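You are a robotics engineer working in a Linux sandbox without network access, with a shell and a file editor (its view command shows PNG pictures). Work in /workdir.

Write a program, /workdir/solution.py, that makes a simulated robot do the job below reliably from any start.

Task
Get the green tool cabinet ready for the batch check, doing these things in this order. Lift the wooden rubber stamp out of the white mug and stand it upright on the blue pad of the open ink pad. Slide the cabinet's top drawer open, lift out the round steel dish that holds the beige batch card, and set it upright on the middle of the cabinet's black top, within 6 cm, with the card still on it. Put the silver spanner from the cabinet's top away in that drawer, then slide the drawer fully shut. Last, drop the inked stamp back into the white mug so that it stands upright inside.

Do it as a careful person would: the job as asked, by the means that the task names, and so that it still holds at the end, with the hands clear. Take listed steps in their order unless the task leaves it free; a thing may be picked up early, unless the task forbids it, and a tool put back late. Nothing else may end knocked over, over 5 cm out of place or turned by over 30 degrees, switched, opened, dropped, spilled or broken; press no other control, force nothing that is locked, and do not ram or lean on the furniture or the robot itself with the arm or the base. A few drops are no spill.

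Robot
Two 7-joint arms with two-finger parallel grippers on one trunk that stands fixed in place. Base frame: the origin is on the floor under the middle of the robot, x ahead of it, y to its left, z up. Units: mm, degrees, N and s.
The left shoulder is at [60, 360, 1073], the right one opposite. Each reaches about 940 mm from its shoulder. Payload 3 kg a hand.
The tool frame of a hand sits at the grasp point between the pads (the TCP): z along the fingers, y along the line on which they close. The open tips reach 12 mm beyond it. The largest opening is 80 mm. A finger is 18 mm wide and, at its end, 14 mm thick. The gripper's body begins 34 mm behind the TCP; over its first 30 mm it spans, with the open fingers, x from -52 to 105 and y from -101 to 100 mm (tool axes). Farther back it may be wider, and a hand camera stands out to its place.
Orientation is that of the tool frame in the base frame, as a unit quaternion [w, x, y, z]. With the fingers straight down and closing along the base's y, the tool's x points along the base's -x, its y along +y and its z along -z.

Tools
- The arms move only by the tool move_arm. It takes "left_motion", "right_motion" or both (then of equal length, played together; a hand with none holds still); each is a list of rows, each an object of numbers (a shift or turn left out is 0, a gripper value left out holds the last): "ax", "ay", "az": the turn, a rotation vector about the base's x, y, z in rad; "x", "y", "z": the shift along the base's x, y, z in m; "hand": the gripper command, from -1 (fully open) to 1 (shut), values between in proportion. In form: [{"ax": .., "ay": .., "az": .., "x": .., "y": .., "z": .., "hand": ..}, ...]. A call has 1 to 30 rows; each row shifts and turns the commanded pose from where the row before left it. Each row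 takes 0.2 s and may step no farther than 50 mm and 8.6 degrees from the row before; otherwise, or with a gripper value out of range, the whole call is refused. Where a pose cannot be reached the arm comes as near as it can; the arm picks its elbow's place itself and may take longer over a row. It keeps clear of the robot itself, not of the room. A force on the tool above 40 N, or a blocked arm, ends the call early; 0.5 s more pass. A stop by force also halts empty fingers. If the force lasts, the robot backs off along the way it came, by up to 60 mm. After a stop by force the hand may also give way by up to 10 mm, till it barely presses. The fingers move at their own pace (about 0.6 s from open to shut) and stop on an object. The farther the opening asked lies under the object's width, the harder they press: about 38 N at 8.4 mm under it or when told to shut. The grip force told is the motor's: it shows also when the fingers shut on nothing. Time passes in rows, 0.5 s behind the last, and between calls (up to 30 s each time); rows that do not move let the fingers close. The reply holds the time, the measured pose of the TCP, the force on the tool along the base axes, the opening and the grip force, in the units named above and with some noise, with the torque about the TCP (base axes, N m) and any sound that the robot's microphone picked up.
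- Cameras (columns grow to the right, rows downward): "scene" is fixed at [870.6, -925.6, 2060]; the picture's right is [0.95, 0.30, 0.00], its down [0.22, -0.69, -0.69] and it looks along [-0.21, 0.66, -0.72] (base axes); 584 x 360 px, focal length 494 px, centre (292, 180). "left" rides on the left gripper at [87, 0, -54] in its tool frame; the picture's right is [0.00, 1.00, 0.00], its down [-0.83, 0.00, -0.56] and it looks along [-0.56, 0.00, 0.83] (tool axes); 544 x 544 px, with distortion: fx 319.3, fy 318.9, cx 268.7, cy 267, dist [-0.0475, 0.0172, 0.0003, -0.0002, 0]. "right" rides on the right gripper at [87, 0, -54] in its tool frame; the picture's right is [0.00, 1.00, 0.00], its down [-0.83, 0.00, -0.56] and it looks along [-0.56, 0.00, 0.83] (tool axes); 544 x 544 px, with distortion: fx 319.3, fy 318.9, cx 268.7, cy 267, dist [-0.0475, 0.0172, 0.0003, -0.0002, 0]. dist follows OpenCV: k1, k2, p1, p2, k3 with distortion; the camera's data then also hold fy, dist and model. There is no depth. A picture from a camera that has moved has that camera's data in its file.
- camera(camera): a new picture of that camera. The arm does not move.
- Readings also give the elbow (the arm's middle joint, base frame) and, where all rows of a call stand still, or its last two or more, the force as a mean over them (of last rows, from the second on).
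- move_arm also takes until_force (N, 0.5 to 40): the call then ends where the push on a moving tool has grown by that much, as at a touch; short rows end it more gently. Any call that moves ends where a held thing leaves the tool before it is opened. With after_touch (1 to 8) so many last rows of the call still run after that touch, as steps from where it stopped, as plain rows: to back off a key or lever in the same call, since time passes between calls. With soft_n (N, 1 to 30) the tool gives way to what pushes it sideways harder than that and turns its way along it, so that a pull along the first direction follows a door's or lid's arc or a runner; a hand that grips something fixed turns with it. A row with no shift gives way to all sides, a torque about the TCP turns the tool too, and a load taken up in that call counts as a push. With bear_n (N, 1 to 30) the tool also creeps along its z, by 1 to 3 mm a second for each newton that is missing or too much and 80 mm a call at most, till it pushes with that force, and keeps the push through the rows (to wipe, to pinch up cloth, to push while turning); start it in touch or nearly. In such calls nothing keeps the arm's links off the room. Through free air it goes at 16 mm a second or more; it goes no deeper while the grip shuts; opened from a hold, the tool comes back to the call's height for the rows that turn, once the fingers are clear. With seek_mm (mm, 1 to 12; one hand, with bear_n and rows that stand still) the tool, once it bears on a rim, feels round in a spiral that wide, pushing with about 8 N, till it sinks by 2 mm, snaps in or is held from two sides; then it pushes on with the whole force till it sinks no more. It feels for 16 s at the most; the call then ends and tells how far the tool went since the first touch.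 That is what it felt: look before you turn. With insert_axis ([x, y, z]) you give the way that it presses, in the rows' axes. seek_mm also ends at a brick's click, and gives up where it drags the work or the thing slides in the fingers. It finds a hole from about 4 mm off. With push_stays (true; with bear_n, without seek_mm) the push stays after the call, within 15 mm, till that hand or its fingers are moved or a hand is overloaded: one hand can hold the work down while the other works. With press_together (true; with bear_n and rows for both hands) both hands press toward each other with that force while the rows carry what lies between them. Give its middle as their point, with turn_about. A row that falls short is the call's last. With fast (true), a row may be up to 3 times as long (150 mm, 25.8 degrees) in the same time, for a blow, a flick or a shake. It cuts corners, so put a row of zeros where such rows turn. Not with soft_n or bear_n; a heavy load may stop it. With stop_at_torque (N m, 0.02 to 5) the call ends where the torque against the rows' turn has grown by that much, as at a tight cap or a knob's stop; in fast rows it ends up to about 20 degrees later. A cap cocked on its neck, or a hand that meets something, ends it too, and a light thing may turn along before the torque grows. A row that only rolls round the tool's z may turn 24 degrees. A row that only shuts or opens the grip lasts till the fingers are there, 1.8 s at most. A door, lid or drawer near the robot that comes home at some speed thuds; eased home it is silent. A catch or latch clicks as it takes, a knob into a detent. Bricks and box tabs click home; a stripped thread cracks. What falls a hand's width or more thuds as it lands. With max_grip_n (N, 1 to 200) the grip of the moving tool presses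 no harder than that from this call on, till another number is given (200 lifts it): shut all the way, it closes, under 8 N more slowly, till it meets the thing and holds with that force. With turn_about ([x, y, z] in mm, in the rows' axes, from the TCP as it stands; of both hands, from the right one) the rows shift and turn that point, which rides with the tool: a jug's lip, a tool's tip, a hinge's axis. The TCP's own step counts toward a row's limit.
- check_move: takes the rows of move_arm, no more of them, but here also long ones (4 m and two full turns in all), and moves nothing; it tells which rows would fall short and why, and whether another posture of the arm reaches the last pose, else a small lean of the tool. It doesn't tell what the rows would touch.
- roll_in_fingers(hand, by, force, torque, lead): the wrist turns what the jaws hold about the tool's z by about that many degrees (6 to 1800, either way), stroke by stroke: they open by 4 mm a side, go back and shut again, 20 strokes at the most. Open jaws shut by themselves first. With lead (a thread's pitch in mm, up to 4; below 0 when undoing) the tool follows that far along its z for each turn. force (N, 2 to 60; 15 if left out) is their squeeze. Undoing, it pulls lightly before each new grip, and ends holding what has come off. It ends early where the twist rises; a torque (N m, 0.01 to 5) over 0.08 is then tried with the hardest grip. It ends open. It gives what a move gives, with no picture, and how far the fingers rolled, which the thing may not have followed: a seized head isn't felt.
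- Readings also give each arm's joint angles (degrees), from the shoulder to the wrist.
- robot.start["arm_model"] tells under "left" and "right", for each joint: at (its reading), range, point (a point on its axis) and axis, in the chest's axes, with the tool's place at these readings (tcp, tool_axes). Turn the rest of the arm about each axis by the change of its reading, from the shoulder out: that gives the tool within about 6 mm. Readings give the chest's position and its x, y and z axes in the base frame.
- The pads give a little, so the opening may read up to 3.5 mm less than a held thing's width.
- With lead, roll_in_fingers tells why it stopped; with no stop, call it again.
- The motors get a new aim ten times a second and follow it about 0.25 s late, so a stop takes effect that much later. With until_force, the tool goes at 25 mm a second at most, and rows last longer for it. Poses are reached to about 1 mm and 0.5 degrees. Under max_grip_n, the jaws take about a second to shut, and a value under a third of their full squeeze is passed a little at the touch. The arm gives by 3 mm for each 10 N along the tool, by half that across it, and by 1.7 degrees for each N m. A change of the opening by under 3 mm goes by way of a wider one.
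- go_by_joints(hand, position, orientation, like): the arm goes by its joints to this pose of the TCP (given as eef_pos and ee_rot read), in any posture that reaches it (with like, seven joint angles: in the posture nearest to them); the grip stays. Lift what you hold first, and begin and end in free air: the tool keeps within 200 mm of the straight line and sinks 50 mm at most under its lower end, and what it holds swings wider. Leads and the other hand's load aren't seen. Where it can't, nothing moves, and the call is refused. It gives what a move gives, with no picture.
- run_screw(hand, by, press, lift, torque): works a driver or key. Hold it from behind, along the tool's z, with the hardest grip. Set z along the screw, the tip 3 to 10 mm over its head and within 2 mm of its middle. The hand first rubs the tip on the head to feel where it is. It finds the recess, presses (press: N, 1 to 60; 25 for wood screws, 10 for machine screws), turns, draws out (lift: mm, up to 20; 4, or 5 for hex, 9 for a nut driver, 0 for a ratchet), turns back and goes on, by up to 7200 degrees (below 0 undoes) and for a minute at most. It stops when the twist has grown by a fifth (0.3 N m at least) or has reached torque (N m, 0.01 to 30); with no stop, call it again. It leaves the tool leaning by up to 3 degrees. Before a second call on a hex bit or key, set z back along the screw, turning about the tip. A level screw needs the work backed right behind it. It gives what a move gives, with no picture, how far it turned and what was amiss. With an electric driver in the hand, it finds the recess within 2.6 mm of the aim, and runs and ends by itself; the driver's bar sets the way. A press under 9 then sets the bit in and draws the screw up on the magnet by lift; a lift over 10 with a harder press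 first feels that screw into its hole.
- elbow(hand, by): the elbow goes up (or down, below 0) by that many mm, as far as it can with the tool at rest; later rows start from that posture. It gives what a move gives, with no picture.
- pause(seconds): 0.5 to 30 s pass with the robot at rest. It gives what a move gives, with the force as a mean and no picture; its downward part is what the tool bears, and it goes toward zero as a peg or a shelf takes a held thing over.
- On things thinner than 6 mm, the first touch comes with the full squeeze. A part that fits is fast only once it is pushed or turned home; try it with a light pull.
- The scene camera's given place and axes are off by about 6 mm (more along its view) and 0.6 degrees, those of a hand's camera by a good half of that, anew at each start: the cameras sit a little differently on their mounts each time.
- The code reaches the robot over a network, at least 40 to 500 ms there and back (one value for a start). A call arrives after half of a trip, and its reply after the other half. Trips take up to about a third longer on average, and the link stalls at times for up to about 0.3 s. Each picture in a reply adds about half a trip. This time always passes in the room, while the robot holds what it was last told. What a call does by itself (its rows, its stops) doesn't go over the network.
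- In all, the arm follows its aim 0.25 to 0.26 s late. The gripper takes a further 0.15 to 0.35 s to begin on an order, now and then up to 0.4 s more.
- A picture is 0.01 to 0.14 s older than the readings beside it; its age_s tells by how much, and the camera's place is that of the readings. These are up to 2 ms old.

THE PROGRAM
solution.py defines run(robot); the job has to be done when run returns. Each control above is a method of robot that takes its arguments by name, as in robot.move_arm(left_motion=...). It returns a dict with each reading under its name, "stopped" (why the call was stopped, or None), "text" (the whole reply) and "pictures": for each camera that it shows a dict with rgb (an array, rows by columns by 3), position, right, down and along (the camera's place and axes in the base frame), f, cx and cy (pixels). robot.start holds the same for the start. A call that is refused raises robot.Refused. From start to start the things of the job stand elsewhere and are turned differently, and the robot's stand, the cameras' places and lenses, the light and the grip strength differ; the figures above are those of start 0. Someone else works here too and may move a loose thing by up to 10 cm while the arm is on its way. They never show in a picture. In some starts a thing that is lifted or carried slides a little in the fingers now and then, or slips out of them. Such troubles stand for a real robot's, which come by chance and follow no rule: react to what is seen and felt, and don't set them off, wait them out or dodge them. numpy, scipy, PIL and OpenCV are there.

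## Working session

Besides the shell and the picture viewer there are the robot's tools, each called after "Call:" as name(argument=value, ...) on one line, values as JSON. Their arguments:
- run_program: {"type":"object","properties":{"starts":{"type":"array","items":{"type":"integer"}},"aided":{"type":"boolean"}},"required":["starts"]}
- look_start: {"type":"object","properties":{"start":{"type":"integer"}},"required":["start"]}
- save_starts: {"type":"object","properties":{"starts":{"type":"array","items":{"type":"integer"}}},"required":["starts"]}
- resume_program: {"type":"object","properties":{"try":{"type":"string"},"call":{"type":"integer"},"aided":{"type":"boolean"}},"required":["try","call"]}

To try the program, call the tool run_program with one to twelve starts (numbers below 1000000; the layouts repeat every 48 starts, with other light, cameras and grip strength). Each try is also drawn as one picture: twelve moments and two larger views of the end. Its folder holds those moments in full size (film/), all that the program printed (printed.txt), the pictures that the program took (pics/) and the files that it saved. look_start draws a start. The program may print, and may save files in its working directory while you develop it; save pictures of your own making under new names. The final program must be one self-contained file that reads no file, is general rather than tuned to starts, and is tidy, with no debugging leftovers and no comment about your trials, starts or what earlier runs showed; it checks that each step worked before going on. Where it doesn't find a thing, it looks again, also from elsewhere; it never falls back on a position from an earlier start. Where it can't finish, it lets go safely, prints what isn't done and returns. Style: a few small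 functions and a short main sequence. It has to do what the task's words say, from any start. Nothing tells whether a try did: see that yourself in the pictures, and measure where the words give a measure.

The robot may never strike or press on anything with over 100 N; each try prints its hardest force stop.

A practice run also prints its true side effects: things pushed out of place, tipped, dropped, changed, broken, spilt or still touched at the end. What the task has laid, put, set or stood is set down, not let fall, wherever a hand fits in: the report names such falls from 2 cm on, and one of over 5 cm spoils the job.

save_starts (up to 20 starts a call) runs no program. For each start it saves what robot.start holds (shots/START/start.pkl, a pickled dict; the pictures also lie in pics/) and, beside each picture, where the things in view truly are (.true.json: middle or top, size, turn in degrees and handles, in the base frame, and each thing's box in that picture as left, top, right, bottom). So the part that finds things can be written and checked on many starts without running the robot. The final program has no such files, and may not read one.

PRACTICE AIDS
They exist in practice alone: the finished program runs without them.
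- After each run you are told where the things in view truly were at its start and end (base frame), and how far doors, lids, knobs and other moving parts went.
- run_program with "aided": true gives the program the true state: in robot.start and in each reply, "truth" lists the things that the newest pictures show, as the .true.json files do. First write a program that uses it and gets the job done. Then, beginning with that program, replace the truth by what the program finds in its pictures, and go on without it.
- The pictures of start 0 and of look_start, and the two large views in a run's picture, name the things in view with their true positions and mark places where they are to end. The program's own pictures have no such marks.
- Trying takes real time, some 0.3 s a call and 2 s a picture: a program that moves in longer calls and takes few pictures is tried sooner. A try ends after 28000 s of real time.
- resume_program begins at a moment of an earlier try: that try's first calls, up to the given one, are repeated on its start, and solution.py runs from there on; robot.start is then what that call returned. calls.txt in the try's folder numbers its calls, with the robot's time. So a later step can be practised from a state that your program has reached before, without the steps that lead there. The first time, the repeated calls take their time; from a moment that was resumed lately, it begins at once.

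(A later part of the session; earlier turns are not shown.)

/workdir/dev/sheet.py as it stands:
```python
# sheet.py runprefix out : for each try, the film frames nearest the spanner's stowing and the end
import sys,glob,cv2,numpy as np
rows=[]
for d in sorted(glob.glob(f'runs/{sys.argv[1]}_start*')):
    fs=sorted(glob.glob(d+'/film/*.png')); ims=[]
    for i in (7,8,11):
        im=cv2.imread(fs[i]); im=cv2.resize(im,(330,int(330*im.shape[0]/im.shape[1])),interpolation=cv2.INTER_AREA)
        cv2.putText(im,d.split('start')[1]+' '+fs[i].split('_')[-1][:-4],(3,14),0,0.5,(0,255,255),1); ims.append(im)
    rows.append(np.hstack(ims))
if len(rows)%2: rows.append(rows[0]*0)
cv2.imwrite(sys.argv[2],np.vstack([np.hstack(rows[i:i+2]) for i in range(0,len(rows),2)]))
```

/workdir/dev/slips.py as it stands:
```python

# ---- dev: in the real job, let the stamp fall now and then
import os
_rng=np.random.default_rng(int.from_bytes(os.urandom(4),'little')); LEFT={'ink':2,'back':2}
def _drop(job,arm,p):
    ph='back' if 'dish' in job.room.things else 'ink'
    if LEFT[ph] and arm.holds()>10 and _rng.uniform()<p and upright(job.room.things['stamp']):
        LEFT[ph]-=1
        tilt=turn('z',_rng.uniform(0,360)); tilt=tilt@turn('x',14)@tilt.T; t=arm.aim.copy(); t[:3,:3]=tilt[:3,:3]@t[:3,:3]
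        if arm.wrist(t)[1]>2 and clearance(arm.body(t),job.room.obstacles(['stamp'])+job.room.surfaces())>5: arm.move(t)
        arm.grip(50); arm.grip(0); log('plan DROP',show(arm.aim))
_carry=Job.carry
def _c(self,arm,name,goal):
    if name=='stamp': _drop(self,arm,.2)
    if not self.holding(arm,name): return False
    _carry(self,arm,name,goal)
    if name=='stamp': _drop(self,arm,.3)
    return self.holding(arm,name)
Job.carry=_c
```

Call:
run_program(starts=[21,40], aided=true)

```text
start 21: the program ran to its end; ended at 823 s after 361 calls; force stops 0; side effects: none; picture: runs/050_start21/film.png
truly, at the start (base frame, mm): rubber stamp middle [744.0, -250.0, 1003.0], turned 0.0 degrees; ink pad top [933.0, 94.0, 974.0], turned 28.0 degrees; top tool cabinet drawer middle [769.0, -50.0, 872.0], slid to 0.0 (shut 0.0, open 375.0); tool cabinet top top [868.0, -50.0, 960.0], turned -90.0 degrees; spanner middle [736.0, 36.0, 964.0], turned -85.0 degrees; enamel mug middle [759.0, -250.0, 1000.0], turned 0.0 degrees
truly, at the end (base frame, mm): rubber stamp middle [741.0, -248.0, 1003.0], turned -1.0 degrees; ink pad top [935.0, 95.0, 974.0], turned 27.0 degrees; top tool cabinet drawer middle [769.0, -50.0, 872.0], slid to -0.0 (shut 0.0, open 375.0); steel parts dish middle [866.0, -54.0, 977.0], turned 100.0 degrees; tool cabinet top top [868.0, -50.0, 960.0], turned -90.0 degrees; enamel mug middle [759.0, -250.0, 1000.0], turned 0.0 degrees
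truly, parts that move: top tool cabinet drawer slides from 0 (shut) to 375 (open) mm: 0 at the start, 0 to 364.8 on the way, -0 at the end; second tool cabinet drawer slides from 0 (shut) to 375 (open) mm: 0 at the start, 0 to 0 on the way, 0 at the end; third tool cabinet drawer slides from 0 (shut) to 375 (open) mm: 0 at the start, 0 to 0 on the way, 0 at the end; fourth tool cabinet drawer slides from 0 (shut) to 375 (open) mm: 0 at the start, 0 to 0 on the way, 0 at the end

start 40: the program ran to its end; ended at 715 s after 318 calls; force stops 0; side effects: none; picture: runs/050_start40/film.png
truly, at the start (base frame, mm): rubber stamp middle [955.0, -177.0, 1003.0], turned 45.0 degrees; ink pad top [876.0, 142.0, 974.0], turned 49.0 degrees; top tool cabinet drawer middle [756.0, -92.0, 872.0], slid to 0.0 (shut 0.0, open 375.0); tool cabinet top top [826.0, -23.0, 960.0], turned -45.0 degrees; spanner middle [600.0, 16.0, 964.0], turned 21.0 degrees; enamel mug middle [965.0, -166.0, 1000.0], turned 45.0 degrees
truly, at the end (base frame, mm): rubber stamp middle [931.0, -179.0, 1003.0], turned -27.0 degrees; ink pad top [877.0, 139.0, 974.0], turned 49.0 degrees; top tool cabinet drawer middle [756.0, -92.0, 872.0], slid to -0.0 (shut 0.0, open 375.0); steel parts dish middle [826.0, -24.0, 977.0], turned 42.0 degrees; tool cabinet top top [826.0, -23.0, 960.0], turned -45.0 degrees; enamel mug middle [941.0, -169.0, 1000.0], turned 54.0 degrees
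truly, parts that move: top tool cabinet drawer slides from 0 (shut) to 375 (open) mm: 0 at the start, 0 to 365.1 on the way, -0 at the end; second tool cabinet drawer slides from 0 (shut) to 375 (open) mm: 0 at the start, 0 to 0 on the way, 0 at the end; third tool cabinet drawer slides from 0 (shut) to 375 (open) mm: 0 at the start, 0 to 0 on the way, 0 at the end; fourth tool cabinet drawer slides from 0 (shut) to 375 (open) mm: 0 at the start, 0 to 0 on the way, 0 at the end
```

```bash
cd /workdir; for s in 21 40; do echo == $s; cat runs/050_start$s/printed.txt | head; grep -E "^plan|shove|passed its|leant|left the tool" runs/050_start$s/log.txt | cut -c1-170; done
```

```text
== 21
plan stamp -5.5 left True knob
plan relay stamp 17.6 right knob
plan DROP [-112  -90 1123] y0 t166
plan stamp 14.8 left True knob
plan DROP [-101  -91 1125] y-50 t122
plan stamp 24.7 right False knob
#52 114.4 R move 24  [ -23.   -54.  1121.2] F [ 0  0 -1] w 0.1 q [ 28  47 -21  48  17  68  -8] heard: thud stopped in row 19 (right hand): the held thing left the tool; t
plan stamp -170.8 right False T
plan relay stamp 30.8 right knob
plan stamp 28.4 left False knob
plan stamp -0.8 left True knob
plan relay stamp 15.6 right knob
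plan stamp 11.9 left True knob
shove 55.63223648071289 left [-357.3    0.   914. ] [ 0.  0. -1.] [-208.7    0.     0. ]
plan dish 30.8 right True False
plan spanner 30.8 left True False
#185 426.8 L move 8  [-133.9   91.2 1082.1] F [0 1 0] w 0.2 q [ 24  40   3  58  -2  82 -60] stopped in row 8 (left hand): the held thing left the tool; the commanded pose
plan spanner 30.8 left True False
shove 58.0 left [-656.3  -40.   921.3] [ 0.4  0.  -0.9] [389.3   0.    0. ]
plan stamp -7.0 left True knob
plan relay stamp 14.3 left knob
plan stamp 28.8 right True knob
plan DROP [-119   61 1123] y-151 t158
plan stamp -0.6 left False knob
plan relay stamp 26.8 left T
plan stamp 24.9 left False knob
plan stamp 25.1 right True knob
#313 734.0 R move 12  [ -71.7 -145.6 1139.2] F [ 1  0 -2] w 0.0 q [ 27  45 -21  45  -2  90  85] stopped in row 12 (right hand): the held thing left the tool; the commande
plan stamp 30.8 right True knob
plan DROP [-124 -195 1125] y-5 t165
plan stamp 30.8 right True knob
== 40
plan stamp -71.8 right True knob
plan relay stamp -4.5 right knob
plan DROP [ -89    0 1129] y120 t121
plan stamp -188.8 right False T
plan relay stamp 18.5 left knob
plan stamp 24.9 left False knob
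plan stamp 14.8 left True knob
plan DROP [ -11   89 1139] y-24 t126
plan stamp 28.4 right False knob
plan stamp 24.8 left True knob
shove 54.0 right [-355.8 -120.   914. ] [ 0.  0. -1.] [-210.2    0.     0. ]
plan dish 30.8 left True False
plan spanner 30.8 right True False
shove 52.0 right [-655.  -160.   921.3] [ 0.4  0.  -0.9] [388.   0.   0.]
plan stamp -295.0 left True knob
plan relay stamp -7.7 left knob
plan DROP [ 152   83 1124] y134 t143
plan stamp 27.6 left False knob
plan stamp -295.8 left True knob
plan relay stamp -8.3 left knob
plan stamp -255.9 left False L
plan relay stamp -38.9 left L
plan stamp 28.3 left False knob
plan stamp -3.9 right True knob
#282 644.4 R move 21  [ -92.3  -86.1 1138.5] F [0 2 0] w 0.2 q [ -2  25  20  92  30  23 -52] heard: thud stopped in row 16 (right hand): the held thing left the tool; the
plan stamp -3.9 right True knob
```

Call:
run_program(starts=[11,42,2,13,25,20,1,6,47,29], aided=true)

```text
start 11: the program ran to its end; ended at 590 s after 278 calls; force stops 0; side effects: none; picture: runs/051_start11/film.png
truly, at the start (base frame, mm): rubber stamp middle [750.0, -190.0, 1003.0], turned 0.0 degrees; ink pad top [977.0, 207.0, 974.0], turned 168.0 degrees; top tool cabinet drawer middle [719.0, -50.0, 872.0], slid to 0.0 (shut 0.0, open 375.0); tool cabinet top top [818.0, -50.0, 960.0], turned -90.0 degrees; spanner middle [709.0, 108.0, 964.0], turned -84.0 degrees; enamel mug middle [765.0, -190.0, 1000.0], turned 0.0 degrees
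truly, at the end (base frame, mm): rubber stamp middle [755.0, -187.0, 1003.0], turned -2.0 degrees; ink pad top [978.0, 209.0, 974.0], turned 168.0 degrees; top tool cabinet drawer middle [719.0, -50.0, 872.0], slid to -0.0 (shut 0.0, open 375.0); steel parts dish middle [816.0, -50.0, 977.0], turned -118.0 degrees; tool cabinet top top [818.0, -50.0, 960.0], turned -90.0 degrees; enamel mug middle [769.0, -189.0, 1000.0], turned -1.0 degrees
truly, parts that move: top tool cabinet drawer slides from 0 (shut) to 375 (open) mm: 0 at the start, 0 to 363.7 on the way, -0 at the end; second tool cabinet drawer slides from 0 (shut) to 375 (open) mm: 0 at the start, 0 to 0 on the way, 0 at the end; third tool cabinet drawer slides from 0 (shut) to 375 (open) mm: 0 at the start, 0 to 0 on the way, 0 at the end; fourth tool cabinet drawer slides from 0 (shut) to 375 (open) mm: 0 at the start, 0 to 0 on the way, 0 at the end

start 42: the program ran to its end; ended at 513 s after 245 calls; force stops 0; side effects: none; picture: runs/051_start42/film.png
truly, at the start (base frame, mm): rubber stamp middle [750.0, -264.0, 1003.0], turned 0.0 degrees; ink pad top [939.0, 101.0, 974.0], turned 120.0 degrees; top tool cabinet drawer middle [719.0, -100.0, 872.0], slid to 0.0 (shut 0.0, open 375.0); tool cabinet top top [818.0, -100.0, 960.0], turned -90.0 degrees; spanner middle [712.0, -68.0, 964.0], turned 102.0 degrees; enamel mug middle [765.0, -264.0, 1000.0], turned 0.0 degrees
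truly, at the end (base frame, mm): rubber stamp middle [749.0, -266.0, 1003.0], turned 180.0 degrees; ink pad top [939.0, 101.0, 974.0], turned 120.0 degrees; top tool cabinet drawer middle [719.0, -100.0, 872.0], slid to -0.0 (shut 0.0, open 375.0); steel parts dish middle [819.0, -99.0, 977.0], turned -78.0 degrees; tool cabinet top top [818.0, -100.0, 960.0], turned -90.0 degrees; enamel mug middle [765.0, -265.0, 1000.0], turned 0.0 degrees
truly, parts that move: top tool cabinet drawer slides from 0 (shut) to 375 (open) mm: 0 at the start, 0 to 365.8 on the way, -0 at the end; second tool cabinet drawer slides from 0 (shut) to 375 (open) mm: 0 at the start, 0 to 0 on the way, 0 at the end; third tool cabinet drawer slides from 0 (shut) to 375 (open) mm: 0 at the start, 0 to 0 on the way, 0 at the end; fourth tool cabinet drawer slides from 0 (shut) to 375 (open) mm: 0 at the start, 0 to 0 on the way, 0 at the end

start 2: the program ran to its end; ended at 516 s after 255 calls; force stops 0; side effects: none; picture: runs/051_start2/film.png
truly, at the start (base frame, mm): rubber stamp middle [761.0, -200.0, 1003.0], turned 0.0 degrees; ink pad top [918.0, 220.0, 974.0], turned 60.0 degrees; top tool cabinet drawer middle [769.0, 0.0, 872.0], slid to 0.0 (shut 0.0, open 375.0); tool cabinet top top [868.0, 0.0, 960.0], turned -90.0 degrees; spanner middle [711.0, 13.0, 964.0], turned 127.0 degrees; enamel mug middle [776.0, -200.0, 1000.0], turned 0.0 degrees
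truly, at the end (base frame, mm): rubber stamp middle [761.0, -203.0, 1003.0], turned 180.0 degrees; ink pad top [920.0, 220.0, 974.0], turned 60.0 degrees; top tool cabinet drawer middle [769.0, 0.0, 872.0], slid to -0.0 (shut 0.0, open 375.0); steel parts dish middle [871.0, 3.0, 977.0], turned 19.0 degrees; tool cabinet top top [868.0, 0.0, 960.0], turned -90.0 degrees; enamel mug middle [775.0, -203.0, 1000.0], turned 0.0 degrees; rubber mallet middle [420.0, -778.0, 929.0], turned 85.0 degrees
truly, parts that move: top tool cabinet drawer slides from 0 (shut) to 375 (open) mm: 0 at the start, 0 to 358.9 on the way, -0 at the end; second tool cabinet drawer slides from 0 (shut) to 375 (open) mm: 0 at the start, 0 to 0 on the way, 0 at the end; third tool cabinet drawer slides from 0 (shut) to 375 (open) mm: 0 at the start, 0 to 0 on the way, 0 at the end; fourth tool cabinet drawer slides from 0 (shut) to 375 (open) mm: 0 at the start, 0 to 0 on the way, 0 at the end

start 13: the program ran to its end; ended at 620 s after 301 calls; force stops 0; side effects: none; picture: runs/051_start13/film.png
truly, at the start (base frame, mm): rubber stamp middle [850.0, -191.0, 1003.0], turned 0.0 degrees; ink pad top [862.0, 254.0, 974.0], turned -25.0 degrees; top tool cabinet drawer middle [819.0, 50.0, 872.0], slid to 0.0 (shut 0.0, open 375.0); tool cabinet top top [918.0, 50.0, 960.0], turned -90.0 degrees; spanner middle [790.0, 46.0, 964.0], turned -63.0 degrees; enamel mug middle [865.0, -191.0, 1000.0], turned 0.0 degrees
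truly, at the end (base frame, mm): rubber stamp middle [843.0, -194.0, 1003.0], turned 176.0 degrees; ink pad top [854.0, 257.0, 974.0], turned -25.0 degrees; top tool cabinet drawer middle [819.0, 50.0, 872.0], slid to -0.0 (shut 0.0, open 375.0); steel parts dish middle [913.0, 48.0, 977.0], turned -160.0 degrees; tool cabinet top top [918.0, 50.0, 960.0], turned -90.0 degrees; enamel mug middle [860.0, -193.0, 1000.0], turned 2.0 degrees; rubber mallet middle [470.0, -728.0, 929.0], turned 85.0 degrees
truly, parts that move: top tool cabinet drawer slides from 0 (shut) to 375 (open) mm: 0 at the start, 0 to 366 on the way, -0 at the end; second tool cabinet drawer slides from 0 (shut) to 375 (open) mm: 0 at the start, 0 to 0 on the way, 0 at the end; third tool cabinet drawer slides from 0 (shut) to 375 (open) mm: 0 at the start, 0 to 0 on the way, 0 at the end; fourth tool cabinet drawer slides from 0 (shut) to 375 (open) mm: 0 at the start, 0 to 0 on the way, 0 at the end

start 25: the program ran to its end; ended at 562 s after 268 calls; force stops 0; side effects: none; picture: runs/051_start25/film.png
truly, at the start (base frame, mm): rubber stamp middle [720.0, -300.0, 1003.0], turned 0.0 degrees; ink pad top [890.0, 102.0, 974.0], turned 73.0 degrees; top tool cabinet drawer middle [719.0, -100.0, 872.0], slid to 0.0 (shut 0.0, open 375.0); tool cabinet top top [818.0, -100.0, 960.0], turned -90.0 degrees; spanner middle [616.0, -170.0, 964.0], turned -83.0 degrees; enamel mug middle [735.0, -300.0, 1000.0], turned 0.0 degrees
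truly, at the end (base frame, mm): rubber stamp middle [724.0, -301.0, 1003.0], turned -180.0 degrees; ink pad top [890.0, 103.0, 974.0], turned 73.0 degrees; top tool cabinet drawer middle [719.0, -100.0, 872.0], slid to -0.0 (shut 0.0, open 375.0); steel parts dish middle [816.0, -100.0, 977.0], turned -180.0 degrees; tool cabinet top top [818.0, -100.0, 960.0], turned -90.0 degrees; enamel mug middle [736.0, -303.0, 1000.0], turned -1.0 degrees
truly, parts that move: top tool cabinet drawer slides from 0 (shut) to 375 (open) mm: 0 at the start, 0 to 366.8 on the way, -0 at the end; second tool cabinet drawer slides from 0 (shut) to 375 (open) mm: 0 at the start, 0 to 0 on the way, 0 at the end; third tool cabinet drawer slides from 0 (shut) to 375 (open) mm: 0 at the start, 0 to 0 on the way, 0 at the end; fourth tool cabinet drawer slides from 0 (shut) to 375 (open) mm: 0 at the start, 0 to 0 on the way, 0 at the end

start 20: the program ran to its end; ended at 935 s after 439 calls; force stops 0; side effects: none; picture: runs/051_start20/film.png
truly, at the start (base frame, mm): rubber stamp middle [898.0, -50.0, 1003.0], turned 45.0 degrees; ink pad top [815.0, 305.0, 974.0], turned 101.0 degrees; top tool cabinet drawer middle [756.0, 49.0, 872.0], slid to 0.0 (shut 0.0, open 375.0); tool cabinet top top [826.0, 119.0, 960.0], turned -45.0 degrees; spanner middle [583.0, 160.0, 964.0], turned 121.0 degrees; enamel mug middle [909.0, -39.0, 1000.0], turned 45.0 degrees
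truly, at the end (base frame, mm): rubber stamp middle [544.0, 51.0, 961.0], turned 146.0 degrees; ink pad top [815.0, 305.0, 974.0], turned 101.0 degrees; top tool cabinet drawer middle [756.0, 49.0, 872.0], slid to 0.0 (shut 0.0, open 375.0); steel parts dish middle [825.0, 119.0, 977.0], turned 45.0 degrees; tool cabinet top top [826.0, 119.0, 960.0], turned -45.0 degrees; enamel mug middle [907.0, -40.0, 1000.0], turned 45.0 degrees
truly, parts that move: top tool cabinet drawer slides from 0 (shut) to 375 (open) mm: 0 at the start, 0 to 360.3 on the way, 0 at the end; second tool cabinet drawer slides from 0 (shut) to 375 (open) mm: 0 at the start, 0 to 0 on the way, 0 at the end; third tool cabinet drawer slides from 0 (shut) to 375 (open) mm: 0 at the start, 0 to 0 on the way, 0 at the end; fourth tool cabinet drawer slides from 0 (shut) to 375 (open) mm: 0 at the start, 0 to 0 on the way, 0 at the end
Stopped: I can't get the stamp to its place. Not done: put the stamp back in the mug

start 1: the program ran to its end; ended at 487 s after 219 calls; force stops 0; side effects: none; picture: runs/051_start1/film.png
truly, at the start (base frame, mm): rubber stamp middle [790.0, -300.0, 1003.0], turned 0.0 degrees; ink pad top [916.0, 38.0, 974.0], turned -76.0 degrees; top tool cabinet drawer middle [719.0, -100.0, 872.0], slid to 0.0 (shut 0.0, open 375.0); tool cabinet top top [818.0, -100.0, 960.0], turned -90.0 degrees; spanner middle [723.0, 41.0, 964.0], turned -11.0 degrees; enamel mug middle [805.0, -300.0, 1000.0], turned 0.0 degrees
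truly, at the end (base frame, mm): rubber stamp middle [788.0, -302.0, 1003.0], turned -1.0 degrees; ink pad top [916.0, 39.0, 974.0], turned -76.0 degrees; top tool cabinet drawer middle [719.0, -100.0, 872.0], slid to -0.0 (shut 0.0, open 375.0); steel parts dish middle [813.0, -99.0, 977.0], turned 76.0 degrees; tool cabinet top top [818.0, -100.0, 960.0], turned -90.0 degrees; enamel mug middle [805.0, -300.0, 1000.0], turned 0.0 degrees
truly, parts that move: top tool cabinet drawer slides from 0 (shut) to 375 (open) mm: 0 at the start, 0 to 369.3 on the way, -0 at the end; second tool cabinet drawer slides from 0 (shut) to 375 (open) mm: 0 at the start, 0 to 0 on the way, 0 at the end; third tool cabinet drawer slides from 0 (shut) to 375 (open) mm: 0 at the start, 0 to 0 on the way, 0 at the end; fourth tool cabinet drawer slides from 0 (shut) to 375 (open) mm: 0 at the start, 0 to 0 on the way, 0 at the end

start 6: the program ran to its end; ended at 366 s after 163 calls; force stops 0; side effects: none; picture: runs/051_start6/film.png
truly, at the start (base frame, mm): rubber stamp middle [800.0, -250.0, 1003.0], turned 0.0 degrees; ink pad top [726.0, 115.0, 974.0], turned -111.0 degrees; top tool cabinet drawer middle [719.0, -50.0, 872.0], slid to 0.0 (shut 0.0, open 375.0); tool cabinet top top [818.0, -50.0, 960.0], turned -90.0 degrees; spanner middle [642.0, -77.0, 964.0], turned -110.0 degrees; enamel mug middle [815.0, -250.0, 1000.0], turned 0.0 degrees; ink pad middle [760.0, 102.0, 968.0], turned -111.0 degrees
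truly, at the end (base frame, mm): rubber stamp middle [800.0, -252.0, 1003.0], turned -2.0 degrees; ink pad top [726.0, 115.0, 974.0], turned -111.0 degrees; top tool cabinet drawer middle [719.0, -50.0, 872.0], slid to -0.0 (shut 0.0, open 375.0); steel parts dish middle [818.0, -48.0, 977.0], turned -159.0 degrees; tool cabinet top top [818.0, -50.0, 960.0], turned -90.0 degrees; spanner middle [779.0, -48.0, 856.0], turned 1.0 degrees; enamel mug middle [815.0, -251.0, 1000.0], turned 0.0 degrees
truly, parts that move: top tool cabinet drawer slides from 0 (shut) to 375 (open) mm: 0 at the start, 0 to 365.9 on the way, -0 at the end; second tool cabinet drawer slides from 0 (shut) to 375 (open) mm: 0 at the start, 0 to 0 on the way, 0 at the end; third tool cabinet drawer slides from 0 (shut) to 375 (open) mm: 0 at the start, 0 to 0 on the way, 0 at the end; fourth tool cabinet drawer slides from 0 (shut) to 375 (open) mm: 0 at the start, 0 to 0 on the way, 0 at the end

start 47: the program ran to its end; ended at 786 s after 376 calls; force stops 0; side effects: none; picture: runs/051_start47/film.png
truly, at the start (base frame, mm): rubber stamp middle [733.0, 450.0, 1003.0], turned 45.0 degrees; ink pad top [454.0, 728.0, 974.0], turned -113.0 degrees; top tool cabinet drawer middle [544.0, 544.0, 872.0], slid to 0.0 (shut 0.0, open 375.0); tool cabinet top top [614.0, 614.0, 960.0], turned -45.0 degrees; spanner middle [557.0, 456.0, 964.0], turned -2.0 degrees; enamel mug middle [743.0, 460.0, 1000.0], turned 45.0 degrees; ink pad middle [487.0, 714.0, 968.0], turned -113.0 degrees
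truly, at the end (base frame, mm): rubber stamp middle [735.0, 450.0, 1003.0], turned 44.0 degrees; ink pad top [454.0, 726.0, 974.0], turned -113.0 degrees; top tool cabinet drawer middle [544.0, 544.0, 872.0], slid to -0.0 (shut 0.0, open 375.0); steel parts dish middle [616.0, 612.0, 977.0], turned 148.0 degrees; tool cabinet top top [614.0, 614.0, 960.0], turned -45.0 degrees; enamel mug middle [748.0, 457.0, 1000.0], turned 45.0 degrees; batch card middle [616.0, 612.0, 974.0], turned 148.0 degrees; ink pad middle [487.0, 711.0, 968.0], turned -113.0 degrees; green sole unit middle [423.0, -635.0, 921.0], turned 135.0 degrees
truly, parts that move: top tool cabinet drawer slides from 0 (shut) to 375 (open) mm: 0 at the start, 0 to 216.8 on the way, -0 at the end; second tool cabinet drawer slides from 0 (shut) to 375 (open) mm: 0 at the start, 0 to 0 on the way, 0 at the end; third tool cabinet drawer slides from 0 (shut) to 375 (open) mm: 0 at the start, 0 to 0 on the way, 0 at the end; fourth tool cabinet drawer slides from 0 (shut) to 375 (open) mm: 0 at the start, 0 to 0 on the way, 0 at the end

start 29: the program ran to its end; ended at 550 s after 303 calls; force stops 0; side effects: ink pad was pushed out of place; ink pad was dropped, not set down; picture: runs/051_start29/film.png
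truly, at the start (base frame, mm): rubber stamp middle [686.0, 375.0, 1003.0], turned 45.0 degrees; ink pad top [624.0, 750.0, 974.0], turned 74.0 degrees; top tool cabinet drawer middle [544.0, 473.0, 872.0], slid to 0.0 (shut 0.0, open 375.0); tool cabinet top top [614.0, 543.0, 960.0], turned -45.0 degrees; spanner middle [550.0, 365.0, 964.0], turned 115.0 degrees; enamel mug middle [697.0, 385.0, 1000.0], turned 45.0 degrees
truly, at the end (base frame, mm): rubber stamp middle [690.0, 377.0, 1003.0], turned -135.0 degrees; ink pad top [553.0, 718.0, 974.0], turned 15.0 degrees; top tool cabinet drawer middle [544.0, 473.0, 872.0], slid to -0.0 (shut 0.0, open 375.0); steel parts dish middle [614.0, 546.0, 977.0], turned -14.0 degrees; tool cabinet top top [614.0, 543.0, 960.0], turned -45.0 degrees; enamel mug middle [700.0, 387.0, 1000.0], turned 47.0 degrees; batch card middle [614.0, 546.0, 974.0], turned -14.0 degrees; ink pad middle [543.0, 753.0, 968.0], turned 15.0 degrees
truly, parts that move: top tool cabinet drawer slides from 0 (shut) to 375 (open) mm: 0 at the start, 0 to 177.5 on the way, -0 at the end; second tool cabinet drawer slides from 0 (shut) to 375 (open) mm: 0 at the start, 0 to 0 on the way, 0 at the end; third tool cabinet drawer slides from 0 (shut) to 375 (open) mm: 0 at the start, 0 to 0 on the way, 0 at the end; fourth tool cabinet drawer slides from 0 (shut) to 375 (open) mm: 0 at the start, 0 to 0 on the way, 0 at the end
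```

```bash
cd /workdir; for s in 29 20; do echo == $s; grep -nE "^plan|shove|passed its|leant|left the tool" runs/051_start$s/log.txt | cut -c1-170; done; python dev/sheet.py 051 /tmp/s.png 2>/dev/null | tail -1
```

```text
== 29
11:plan stamp 30.8 left True knob
29:plan DROP [ -69 -171 1122] y134 t166
39:plan stamp 30.8 left True knob
65:plan DROP [ -67 -169 1122] y135 t165
75:plan stamp 30.8 left True knob
109:plan stamp 30.8 left True knob
161:plan dish -inf None True None
162:shove 4.67559814453125 right [-249.8  -66.2  885. ] [ 0.5  0.  -0.9] [-60   0   0]
166:shove 4.67559814453125 right [-249.8  -66.2  891. ] [ 0.5  0.  -0.9] [-60   0   0]
176:#108 185.2 L go_b 0  [-446.   -66.1 1369.9] F [-1  1  0] w 49.9 q [ 34 -32   0 105  -3 106  78] the left upper arm leant on something, up to 6 N
180:plan dish -40.9 left True False
181:shove 18.003936767578125 right [-288.   -67.4  888. ] [ 0.  0. -1.] [-60   0   0]
191:#119 213.0 L go_b 0  [-484.6  -67.  1370.2] F [0 0 0] w 49.9 q [ 38 -32   1 105  -2 107  84] the left upper arm leant on something, up to 9 N
195:plan dish 11.5 left True False
208:#132 236.9 L move 24  [   1.1   52.7 1099.5] F [ 0 -2 -2] w 4.1 q [  50  -25  -71  129  -23   41 -141] the left upper arm leant on something, up to 11 N
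218:plan spanner -43.0 left True False
241:shove 58.0 right [-460.9  -40.   921.3] [ 0.4  0.  -0.9] [193.9   0.    0. ]
260:plan stamp 30.8 left True knob
279:plan DROP [ 153  138 1122] y-149 t165
298:plan stamp -177.7 left False T
299:plan relay stamp -9.3 left T
325:plan stamp 24.9 left False knob
371:plan stamp 30.8 left True knob
390:plan DROP [ -63  -70 1138] y-178 t166
400:plan stamp 18.4 left False knob
438:plan stamp 30.8 left True knob
== 20
11:plan stamp -49.4 left True knob
12:plan relay stamp 3.0 right knob
30:plan DROP [ -69 -168 1125] y149 t140
40:plan stamp -49.6 left True knob
41:plan relay stamp 3.5 right knob
58:plan DROP [ -70 -168 1125] y149 t140
68:plan stamp -49.6 left True knob
69:plan relay stamp 3.5 right knob
95:plan stamp 29.2 left True knob
142:shove 54.0 right [-356.3 -120.   914. ] [ 0.  0. -1.] [-209.7    0.     0. ]
157:plan dish 30.8 left True False
179:plan spanner 30.8 left True False
201:shove 48.0 right [-653.5 -240.   921.3] [ 0.4  0.  -0.9] [386.5   0.    0. ]
221:plan stamp -49.6 left True knob
222:plan relay stamp 7.4 left knob
247:plan stamp 3.5 right True knob
264:plan DROP [-110  200 1125] y-105 t153
275:plan stamp 30.8 left False knob
281:plan stamp 30.8 left False knob
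291:#205 408.1 L move 10  [-224.9  153.2 1053.2] F [0 1 0] w 0.0 q [ 49   6 -10 118 -42  59 -69] stopped in row 7 (left hand): the held thing left the tool; the commanded
342:plan stamp 30.8 left False knob
351:plan stamp -36.7 left False knob
352:plan relay stamp 26.8 left T
359:plan stamp 30.8 left False knob
367:plan stamp 30.8 left False knob
375:plan stamp 3.5 right True knob
440:plan stamp 30.8 left False knob
496:plan stamp 30.8 left False knob
552:plan stamp 30.8 left False knob
558:plan stamp 30.8 left False knob
565:plan stamp 3.5 right True knob
573:plan stamp 30.8 left False knob
581:plan stamp 30.8 left False knob
636:plan stamp 30.8 left False knob
642:plan stamp 3.5 right True knob
705:plan stamp 30.8 left False knob
711:plan stamp 30.8 left False knob
```

```bash
cd /workdir && cat src/b_eyes.py
```

```text
# --------------------------------------------------------------------------------------- seeing
# A shape is a table of points on a thing's edges: x, y, z, the outward normal, the colour on the
# inner side, and whether the point counts only while it lies on the silhouette.

DARK, BRIGHT, GREY, BLUE, WOOD, CARD = range(6)
FINGER_TIPS = 0.22                              # the slope of the ray under which the fingers hide a hand's view


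def colour_maps(rgb, mat):
    """How much each pixel is of each colour, judged against the colour of the black mat."""
    def above(value, limit, blur):
        return ((value - limit) / blur + 0.5).clip(0, 1)

    r, g, b = np.moveaxis(np.log((rgb + 4) / (mat + 4)), -1, 0)
    light, green = np.exp((r + g + b) / 3), above(g - (r + b) / 2, 0.15, 0.14)
    wood = above(r - g, 0.18, 0.1) * above(r - b, 0.4, 0.24)
    card = above(r - b, 0.17, 0.14) * above(light, 2, 1) * (1 - wood) * (1 - green)
    plain = 1 - np.max([green, above(b - r, 0.2, 0.2), wood], 0)
    return np.float32([plain * above(-light, -1.9, 1), plain * (1 - card) * above(light, 2, 1.4),
                       plain * above(-abs(light - 1.8), -0.6, 0.4), above(b - r, 0.55, 0.5) * (1 - green),
                       wood * above(g - r, -0.72, 0.1), card])


def edge(points, normals, colour, smooth=0, apart=0):
    points, normals = np.broadcast_arrays(np.array(points, float), unit(np.array(normals, float)))
    return np.c_[points, normals, np.tile([colour, smooth, apart], (len(points), 1))]


def rectangle(half_x, half_y, z, colour, step):
    xs, ys = (np.linspace(-half, half, 4 * round(half / step) + 1)[1::2] for half in (half_x, half_y))
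    return np.vstack([edge(grid(xs, [s * half_y], [z]), [0, s, 0], colour) for s in (-1, 1)]
                     + [edge(grid([s * half_x], ys, [z]), [s, 0, 0], colour) for s in (-1, 1)])


def circle(radius, z, colour, count, outward=1, x=0):
    return edge(ring(radius, z, count) + [x, 0, 0], ring(outward, 0, count), colour)


def turned(profile, colour, count):
    """A surface turned on a lathe, through points (radius, height) from the bottom up."""
    slopes = np.gradient(np.array(profile, float), axis=0)
    return np.vstack([edge(ring(radius, z, count), ring(up, -out, count), colour, 1)
                      for (radius, z), (out, up) in zip(profile, slopes)])


def block(half, z, colour):
    """The twelve rounded edges of a block."""
    edges = []
    for axis, a, b, angle in product(range(3), (-1, 1), (-1, 1), np.radians([15, 45, 75])):
        normal, (long, wide, high) = np.array([0, a * np.cos(angle), b * np.sin(angle)]), np.roll(half, -axis)
        points = grid(np.linspace(-long, long, round(long / 3) + 1)[1:-1], [a * (wide - 2)], [b * (high - 2)])
        edges.append(edge(np.roll(points + 2 * normal, axis, 1) + [0, 0, z], np.roll(normal, axis), colour, 1))
    return np.vstack(edges)


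MOUTH = circle(40.8, 79, BRIGHT, 54)


def mug_shape():
    handle = []
    for angle in np.radians(range(-60, 61, 15)):
        out = np.array([np.cos(angle), 0, np.sin(angle)])
        normals = ring(1, count=12)[:, :2] @ [out, [0, 1, 0]]
        handle.append(edge([45, 0, 48] + out * [28, 0, 24] + normals * [3, 6.5, 3], normals, BRIGHT, 1))
    wall = turned([(35, 0), (39, 1), (41.5, 4), (42.5, 10), (42.5, 25), (42.5, 40), (42.5, 55)], BRIGHT, 36)
    return np.vstack([MOUTH, wall, *handle])


def spanner_shape():
    shaft = [edge([[x, s * (7.6 + x / 70), 3.5] for x in range(-54, 55, 9)], [0, s, 0], BRIGHT) for s in (-1, 1)]
    return np.vstack([*shaft, circle(15.5, 3, BRIGHT, 12, x=73)[[2, 3, 4, 8, 9, 10]], edge([[68, 0, 3]], [1, 0, 0], BRIGHT),
                      circle(11.5, 7, BRIGHT, 10, x=-76)[2:9], circle(6.5, 8, BRIGHT, 4, -1, x=-76)])


def edgewise_shape():
    """The spanner standing on its edge."""
    normals = ring(1, count=24)[1::2, [2, 0, 1]]
    section = 2 * normals + [0, 0, 4.5] * np.sign(normals)
    return np.vstack([edge(section + [x, 0, 13], normals, BRIGHT, 1) for x in range(-81, 82, 9)])


def dish_shape():
    card = rectangle(63.7, 38.3, CARD_HEIGHT, CARD, 6)
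    return np.vstack([card[np.hypot(card[:, 0], card[:, 1]) > 54], circle(55.3, 35, DARK, 36, -1)])


BASE = np.array([30, 14.6, 8.1])                # half sizes of the stamp's block
STAMP_HANDLE = [(7.3, 17), (7, 26), (6.4, 35), (10, 45), (14.2, 54), (15.7, 61), (14.2, 67), (10.5, 71.5), (6, 74), (1, 75)]
STAMP_PARTS = [np.vstack([grid(*[(-half, half) for half in BASE - 3 + extra]) for extra in 3 * np.eye(3)]) + [0, 0, 9.5],
               *[np.vstack([ring(*point) for point in part]) for part in (STAMP_HANDLE[:3], STAMP_HANDLE[2:])]]


def stamp_shape():
    return np.vstack([block(BASE, 9.5, WOOD), turned(STAMP_HANDLE[1:], WOOD, 18)])


def pad_shape():
    return np.vstack([rectangle(50.5, 31.5, 0, BLUE, 8), *[edge(grid(range(-36, 37, 18), [0], [-4]), [0, -1, 0], GREY, apart=y) for y in (58, 82)]])


def rim_shape(eye):
    """Where the mat ends, seen from a point: the near parts of the rim hide a strip of it."""
    shape = rectangle(*MAT, TOP, DARK, 25)
    shape[((eye - shape[:, :3]) * shape[:, 3:6]).sum(1) > 0, 2] = RIM - 3
    return shape


# For each thing: its shape; a colour that shows within some mm of its axis at some height; the step
# between the turns tried; the least match; and the ways it can rest.
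Looks = namedtuple("Looks", "shape colour spread height step least rests")
LOOKS = {"dish": Looks(dish_shape(), CARD, 42, CARD_HEIGHT, 10, 0.3, [at()]),
         "mug": Looks(mug_shape(), BRIGHT, 24, 45, 20, 0.35, [at()]),
         "pad": Looks(pad_shape(), BLUE, 30, 0, 10, 0.35, [at(z=PAD_HEIGHT)]),
         "spanner": Looks(spanner_shape(), BRIGHT, 0, 4, 6, 0.48, [at()]),
         "stamp": Looks(stamp_shape(), WOOD, 0, KNOB, 15, 0.5,
                        [at(), at(z=16) @ turn("x", 89), at(z=35.4) @ turn("y", 108)])}
EDGEWISE = LOOKS["spanner"]._replace(shape=edgewise_shape(), height=13)
FINGER_EDGES = np.vstack([edge([*grid([7.7], [s * 49.8], range(-1, 12, 2)), *grid(range(-7, 6, 2), [s * 49], [-4.5])],
                               [0, s, 0], DARK) for s in (-1, 1)])


def climb(score, pose, steps, pivot=0):
    """The best pose near a given one, and its score.  The steps say what may change: shifts along x and y,
    a turn about z, a shift along z, turns about x and y; the turns are about a point on the pose's z axis."""
    centre = (pose @ [0, 0, pivot, 1])[:3]

    def changed(by):
        by, spin = np.r_[by, np.zeros(6 - len(by))], np.eye(4)
        spin[:3, :3] = Rotation.from_rotvec(np.radians(by[[4, 5, 2]])).as_matrix()
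        return shifted(spin @ shifted(pose, -centre), centre + by[[0, 1, 3]])

    simplex = np.vstack([np.zeros(len(steps)), np.diag(steps)])
    found = minimize(lambda by: -score(changed(by)[None])[0], simplex[0], method="Nelder-Mead",
                     options=dict(initial_simplex=simplex, xatol=0.1, fatol=1e-3, maxfev=80 * len(steps)))
    return changed(found.x), -found.fun


def camera_pose(picture):
    return np.vstack([np.column_stack([picture[key] for key in ("right", "down", "along", "position")]), [0, 0, 0, 1]])


class View:
    """A picture freed of distortion and sorted into colours, and the pose of its camera."""

    def __init__(self, picture, pose):
        self.pose = pose
        self.lens = np.array([[picture["f"], 0, picture["cx"]], [0, picture.get("fy", picture["f"]), picture["cy"]], [0, 0, 1]])
        self.rgb = cv2.GaussianBlur(np.float32(cv2.undistort(picture["rgb"], self.lens, picture.get("dist"))), (0, 0), 0.6)
        rows, columns = np.indices(self.rgb.shape[:2])
        self.rays = np.float32(np.dstack([columns, rows, np.ones_like(rows)]) @ np.linalg.inv(self.lens).T)
        self.clear = self.rays[..., 1] < (FINGER_TIPS if "dist" in picture else 1)

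    def balance(self, where=True):
        """Take the darker of the colourless pixels in some part of the picture for the mat's black."""
        logs = np.log(self.rgb + 4)
        grey = (np.ptp(logs, axis=2) < 0.35) & (logs[..., 1] - logs[..., 0] < 0.1)
        grey &= where if (grey & where).sum() > 3000 else True
        grey &= logs.mean(2) < np.percentile(logs.mean(2)[grey], 10) + 0.5
        self.maps = colour_maps(self.rgb, np.median(self.rgb[grey], 0))

    def ground(self, height):
        """For each pixel, x and y of what it shows if that lies at this height."""
        rays = np.moveaxis(self.rays @ self.pose[:3, :3].T, -1, 0)
        return self.pose[:2, 3, None, None] + rays[:2] * (height - self.pose[2, 3]) / rays[2].clip(None, -1e-3)

    def share(self, points):
        """The share of the points that lie in the clear part of the picture."""
        x, y, depth = placed(np.linalg.inv(self.pose), points).T
        return np.mean((abs(x) < 0.84 * depth) & (y > -0.84 * depth) & (y < FINGER_TIPS * depth))

    def cover(self, pose, *parts):
        """The pixels that some convex parts of a thing take up."""
        canvas = np.zeros(self.clear.shape, np.uint8)
        for points in parts:
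            seen = placed(np.linalg.inv(self.pose) @ pose, points) @ self.lens.T
            cv2.fillConvexPoly(canvas, cv2.convexHull(np.int32(8 * seen[:, :2] / seen[:, 2:].clip(20))), 1, shift=3)
        return canvas.view(bool)

    def stamp_matcher(self, near, visible):
        """A function that tells for poses of the stamp how well its silhouette fills the wood in the picture;
        covering white, which may be its label, costs less than covering anything else."""
        wood = self.maps[WOOD] * visible
        label = cv2.morphologyEx(self.maps[[WOOD, BRIGHT, CARD]].max(0), cv2.MORPH_CLOSE, np.ones((5, 5))) * visible - wood
        total = wood[self.cover(near, grid((-60, 60), (-60, 60), (-25, 100)))].sum() + 30
        gain = 2 * wood - visible + 0.7 * label
        return lambda poses: np.array([gain[self.cover(pose, *STAMP_PARTS)].sum() / total for pose in poses])

    def matcher(self, shape, width, near, visible):
        """A function that tells for many poses how well the shape's edges lie on those in the picture."""
        pixel = max(np.linalg.norm(near - self.pose[:3, 3]), 60) / self.lens[0, 0]
        width, height = max(width, 1.1 * pixel), len(self.clear)
        colours, layer = np.unique(shape[:, 6].astype(int), return_inverse=True)
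        sheet = np.float32(np.vstack([np.where(visible, cv2.GaussianBlur(self.maps[colour], (0, 0), width / pixel), np.nan)
                                      for colour in colours]))
        points, normals, smooth = np.float32(shape[:, :3]), np.float32(shape[:, 3:6]), np.float32(shape[:, 7])
        probes = np.float32(np.c_[np.vstack([points + s * (width + shape[:, 8:]) * normals for s in (-1, 1)]), np.ones(2 * len(shape))])

        def match(poses):
            seen = np.linalg.inv(self.pose) @ poses
            u, v, depth = np.moveaxis(np.float32(self.lens @ seen[:, :3]) @ probes.T, 1, 0)
            u, v = u / depth.clip(1), v / depth.clip(1)
            u[(v < 0) | (v > height - 1)] = -9
            values = cv2.remap(sheet, u, v + np.float32(np.tile(layer * height, 2)), cv2.INTER_LINEAR, borderValue=np.nan)
            contrast = np.nan_to_num(values[:, :len(shape)] - values[:, len(shape):])
            eye = np.float32(np.linalg.inv(seen)[:, :3, 3])
            facing = (eye @ normals.T - (points * normals).sum(1)) / np.linalg.norm(eye - points.mean(0), axis=1)[:, None]
            weights = np.exp(-smooth * (facing / 0.22) ** 2)
            return (weights * contrast).sum(1) / weights.sum(1) / 0.68
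        return lambda poses: np.concatenate([match(poses[first:first + 500]) for first in range(0, len(poses), 500)])

    def search(self, looks, rest, visible, region, hint):
        """The best pose, with its match, of a thing that rests in a given way somewhere in a region."""
        key = (rest @ [0, 0, looks.height, 1])[:3]
        x, y = self.ground(key[2])
        hits = visible & region(x, y) & (self.maps[looks.colour] > 0.5)
        if hits.sum() < 20:
            return None, 0
        around = grid(*[range(-looks.spread, looks.spread + 1, 6)] * 2) @ [1, 1j]
        spots = np.unique(np.unique(6 * np.round((x[hits] + 1j * y[hits]) / 6))[:, None] + around[abs(around) <= looks.spread])
        turns = np.array([at(yaw=yaw) @ shifted(rest, -key * [1, 1, 0]) for yaw in range(0, 360, looks.step)])
        spots = np.c_[spots.real, spots.imag, np.zeros(len(spots))]
        rough = self.matcher(looks.shape, 4, np.median(spots, 0) + [0, 0, key[2]], visible)
        scores = np.array([rough(shifted(np.tile(pose, (len(spots), 1, 1)), spots)) for pose in turns])
        best = scores.max(1)
        peaks = np.argsort(-best * (best >= np.maximum(np.roll(best, 1), np.roll(best, -1))))[:3]
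        seeds = [shifted(turns[i], spots[scores[i].argmax()]) for i in peaks]
        seeds += [hint] if hint is not None and np.allclose(hint[2], rest[2], atol=0.5) else []
        fine = self.matcher(looks.shape, 1.3, seeds[0][:3, 3], visible)
        fits = [climb(fine, climb(rough, seed, [3, 3, 5], looks.height)[0], [1.5, 1.5, 2], looks.height) for seed in seeds]
        if looks.colour == WOOD:
            fits = [(pose, self.stamp_matcher(pose, visible)([pose])[0]) for pose, _ in fits]
        return max(((pose, (score + likeness(pose, hint)) * region(*(pose @ [0, 0, looks.height, 1])[:2]))
                    for pose, score in fits), key=lambda fit: fit[1])

    def search_stamp(self, wood, support):
        """The best pose, with its match, of a stamp that rests anyhow, its lowest point at about some height."""
        x, y = (np.median(values[wood]) for values in self.ground(support + 25))
        seeds = np.array([at(x, y, support + 25, yaw) @ turn(axis, tilt) @ at(z=-30)
                          for yaw, axis, tilt in product(range(0, 360, 30), "xy", (15, 50, 80, 105))])
        match = self.stamp_matcher(at(x, y, support - 10), self.clear)

        def score_of(poses):
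            return match(poses) - ((placed(poses, np.vstack(STAMP_PARTS))[..., 2].min(1) - support) / 45) ** 2

        fits = [climb(score_of, seeds[i], [4, 4, 12, 4, 12, 12], 30) for i in np.argsort(-match(seeds))[:4]]
        return climb(score_of, max(fits, key=lambda fit: fit[1])[0], [2, 2, 5, 2, 5, 5], 30)


def likeness(pose, hint):
    """The credit that a fit gets for agreeing with where the thing was last."""
    return 0 if hint is None else 0.04 * (gap(pose, hint) < 15) + 0.02 * (gap(pose, hint) < 110) * (pose * hint)[:3, :3].sum()


def camera_mount(start, hand):
    """How a hand's camera really sits, told by where its picture shows the open fingers."""
    picture = start["pictures"][hand]
    view, tool = View(picture, np.eye(4)), np.linalg.inv(camera_pose(picture)) @ tool_pose(start, hand)
    view.maps = -np.log(view.rgb.mean(2) + 4)[None]
    match = view.matcher(FINGER_EDGES, 0.7, tool[:3, 3], True)
    shifts = np.array([at(*by) for by in grid(range(-9, 10), range(-9, 10), range(-14, 15, 2))])
    shift = shifts[match(shifts @ tool).argmax()]
    return np.linalg.inv(climb(lambda poses: match(poses @ tool), shift, [0.5, 0.5, 0.3, 1])[0])


def fit_cabinet(views, pose, widths):
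    for width in widths:
        matches = [view.matcher(rim_shape((np.linalg.inv(pose) @ view.pose)[:3, 3]), width, pose[:3, 3] + [0, 0, TOP], view.clear)
                   for view in views]
        pose, score = climb(lambda poses: sum(match(poses) for match in matches), pose, [width, width, width / 5])
    return pose, score


class Eyes:
    """Finds the cabinet, and with the hands' cameras the things on and in it."""

    def __init__(self, robot, room):
        self.robot, self.room = robot, room
        self.mounts = {"scene": np.eye(4), **{hand: camera_mount(robot.start, hand) for hand in ("left", "right")}}
        views = [self.base_view(camera, picture) for camera, picture in robot.start["pictures"].items()]
        poses = np.array([at(x, y, 0, yaw) for x, y, yaw in grid(range(450, 1101, 25), range(-700, 701, 25), range(-75, 76, 5))])
        scores = sum(view.matcher(rectangle(*MAT, TOP + 6, DARK, 60), 20, [800, 0, TOP], view.clear)(poses) for view in views)
        self.cabinet = fit_cabinet(views, poses[scores.argmax()], (20, 10))[0]

    def base_view(self, camera, picture):
        view = View(picture, camera_pose(picture) @ self.mounts[camera])
        view.balance()
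        return view

    def picture(self, hand):
        return self.robot.camera(camera=hand)["pictures"][hand]

    def align(self, hand):
        """Fit the cabinet closely to a hand's view of its top; False if that shows too little of it."""
        pose, score = fit_cabinet([self.base_view(hand, self.picture(hand))], self.cabinet, (15, 5, 2))
        if score > 0.5:
            self.cabinet = pose
        return score > 0.5

    def view(self, hand):
        picture = self.picture(hand)
        view = View(picture, np.linalg.inv(self.cabinet) @ camera_pose(picture) @ self.mounts[hand])
        view.balance(on_mat(*view.ground(TOP)) & view.clear)
        return view

    def places(self, view, name, things):
        """Where to search for a thing: how it may rest, what of the picture shows that, the region, a weight."""
        out, visible = self.room.drawer, view.clear.copy()
        if name != "stamp":
            visible &= cv2.dilate(view.maps[WOOD], np.ones((9, 9))) < 0.5
            for other in {"dish", "mug"} & set(things) - {name}:
                visible &= ~view.cover(things[other], LOOKS[other].shape[:, :3])
        elif "mug" in things:
            mouth = view.cover(things["mug"], ring(41, MUG_HEIGHT))
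            yield at(z=TOP + MUG_FLOOR), visible & mouth, over(things["mug"], 15, 15), 1.15
            visible &= ~mouth
        for rest in LOOKS[name].rests:
            if name == "stamp" and "pad" in things:
                yield shifted(rest, [0, 0, TOP + PAD_HEIGHT]), visible, over(things["pad"], 58, 40), 1
                yield shifted(rest, [0, 0, TOP]), visible, lambda x, y: on_mat(x, y) & ~over(things["pad"], 68, 50)(x, y), 1
            else:
                yield shifted(rest, [0, 0, TOP]), visible, on_mat, 1
        if out > 50 and name in ("dish", "spanner"):
            x, y = view.ground(PULL_TOP)
            opening = (x > INSIDE_FRONT - out) & (abs(y) < INSIDE_SIDE) & (np.maximum(x, view.ground(RIM)[0]) < FACE)
            yield at(z=FLOOR), visible & opening, lambda x, y: abs(y) < INSIDE_SIDE, 1

    def odd_rests(self, view):
        """Fits, with their weights, of a stamp that leans on something or is caught on the mug."""
        wood = (view.maps[WOOD] > 0.5) & view.clear & over(at(), *MAT + 25)(*view.ground(TOP + 25))
        mug = self.room.things.get("mug", at(2000))
        if (wood & ~view.cover(mug, ring(44, MUG_HEIGHT))).sum() < 0.25 * wood.sum() + 100:
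            return []
        fits = [view.search_stamp(wood, support) for support in (TOP, TOP + MUG_HEIGHT - 30, TOP + MUG_HEIGHT)]
        return [(pose, score, 0.95 - gap(pose, view.pose) / 5000) for pose, score in fits
                if pose is fits[0][0] or gap(pose, mug @ at(z=70)) < 65]

    def survey(self, view, *wanted, **held):
        """Note the poses of the wanted things, and of any other that has moved; returns the names of those seen."""
        things, seen = self.room.things, set()
        for name in (name for name in LOOKS if name not in held):
            guises = [(LOOKS[name], 1)] + [(EDGEWISE, 0.7)] * (name == "spanner" and name in wanted)
            fits = [(*view.search(looks, *place, things.get(name)), weight * trust)
                    for *place, weight in self.places(view, name, {**things, **held}) for looks, trust in guises]
            if name == "stamp" and name in wanted and max(score * weight for _, score, weight in fits) < 0.9:
                fits += self.odd_rests(view)
            pose, score, weight = max(fits, key=lambda fit: fit[1] * fit[2])
            if name == "stamp" and score > 0 and np.isclose(pose[2, 3], TOP + MUG_FLOOR):
                pose = at(*pose[:3, 3])                 # only the round knob shows in the mug
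            score *= score > 0 and weight * view.share(placed(pose, LOOKS[name].shape[:, :3])) ** 2
            log("   see", name, round(score, 2), pose, name in wanted)
            if score > LOOKS[name].least + 0.1 * (name not in wanted):
                seen.add(name)
                if name in wanted or name not in things or gap(pose, things[name]) > 12:
                    things[name] = pose
        return seen

    def stamp_in_hand(self, view, expected):
        """The pose of the held stamp, which may have turned or tilted in the fingers."""
        match, knob = view.stamp_matcher(expected, np.ones_like(view.clear)), expected @ [0, 0, KNOB, 1]

        def score_of(poses):
            moved, tilted = (poses @ [0, 0, KNOB, 1] - knob) / 60, poses[:, :, 2] - expected[:, 2]
            return match(poses) - (moved ** 2 + 0.6 * tilted ** 2).sum(1) + 0.015 * (poses[:, :, 0] @ expected[:, 0] - 1)

        seeds = [climb(score_of, expected @ at(yaw=yaw), [2, 2, 15, 2, 8, 8], KNOB) for yaw in (0, -45, 45, 90)]
        pose, score = climb(score_of, max(seeds, key=lambda seed: seed[1])[0], [1, 1, 4, 1, 2, 2], KNOB)
        log('   held', round(score, 2), pose)
        return pose if score > 0.5 else expected

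    def fit_mouth(self, view, stamp):
        """If the stamp is held over the mug, tell the mug's place more closely by its rim."""
        mug = self.room.things["mug"]
        if gap(stamp, mug @ at(z=MUG_HEIGHT)) < 55:
            visible = view.clear & (cv2.dilate(view.maps[WOOD], np.ones((9, 9))) < 0.5) & ~view.cover(stamp, *STAMP_PARTS)
            pose, score = climb(view.matcher(MOUTH, 1.3, stamp[:3, 3], visible), mug, [1.5, 1.5])
            if score > 0.35 and gap(pose, mug) < 6:
                self.room.things["mug"] = pose


def over(pose, half_x, half_y):
    """A test for whether points lie over a rectangle."""
    (a, b, _, x0), (c, d, _, y0) = pose[:2]
    return lambda x, y: (abs(a * (x - x0) + c * (y - y0)) < half_x) & (abs(b * (x - x0) + d * (y - y0)) < half_y)


on_mat = over(at(), *MAT)
```

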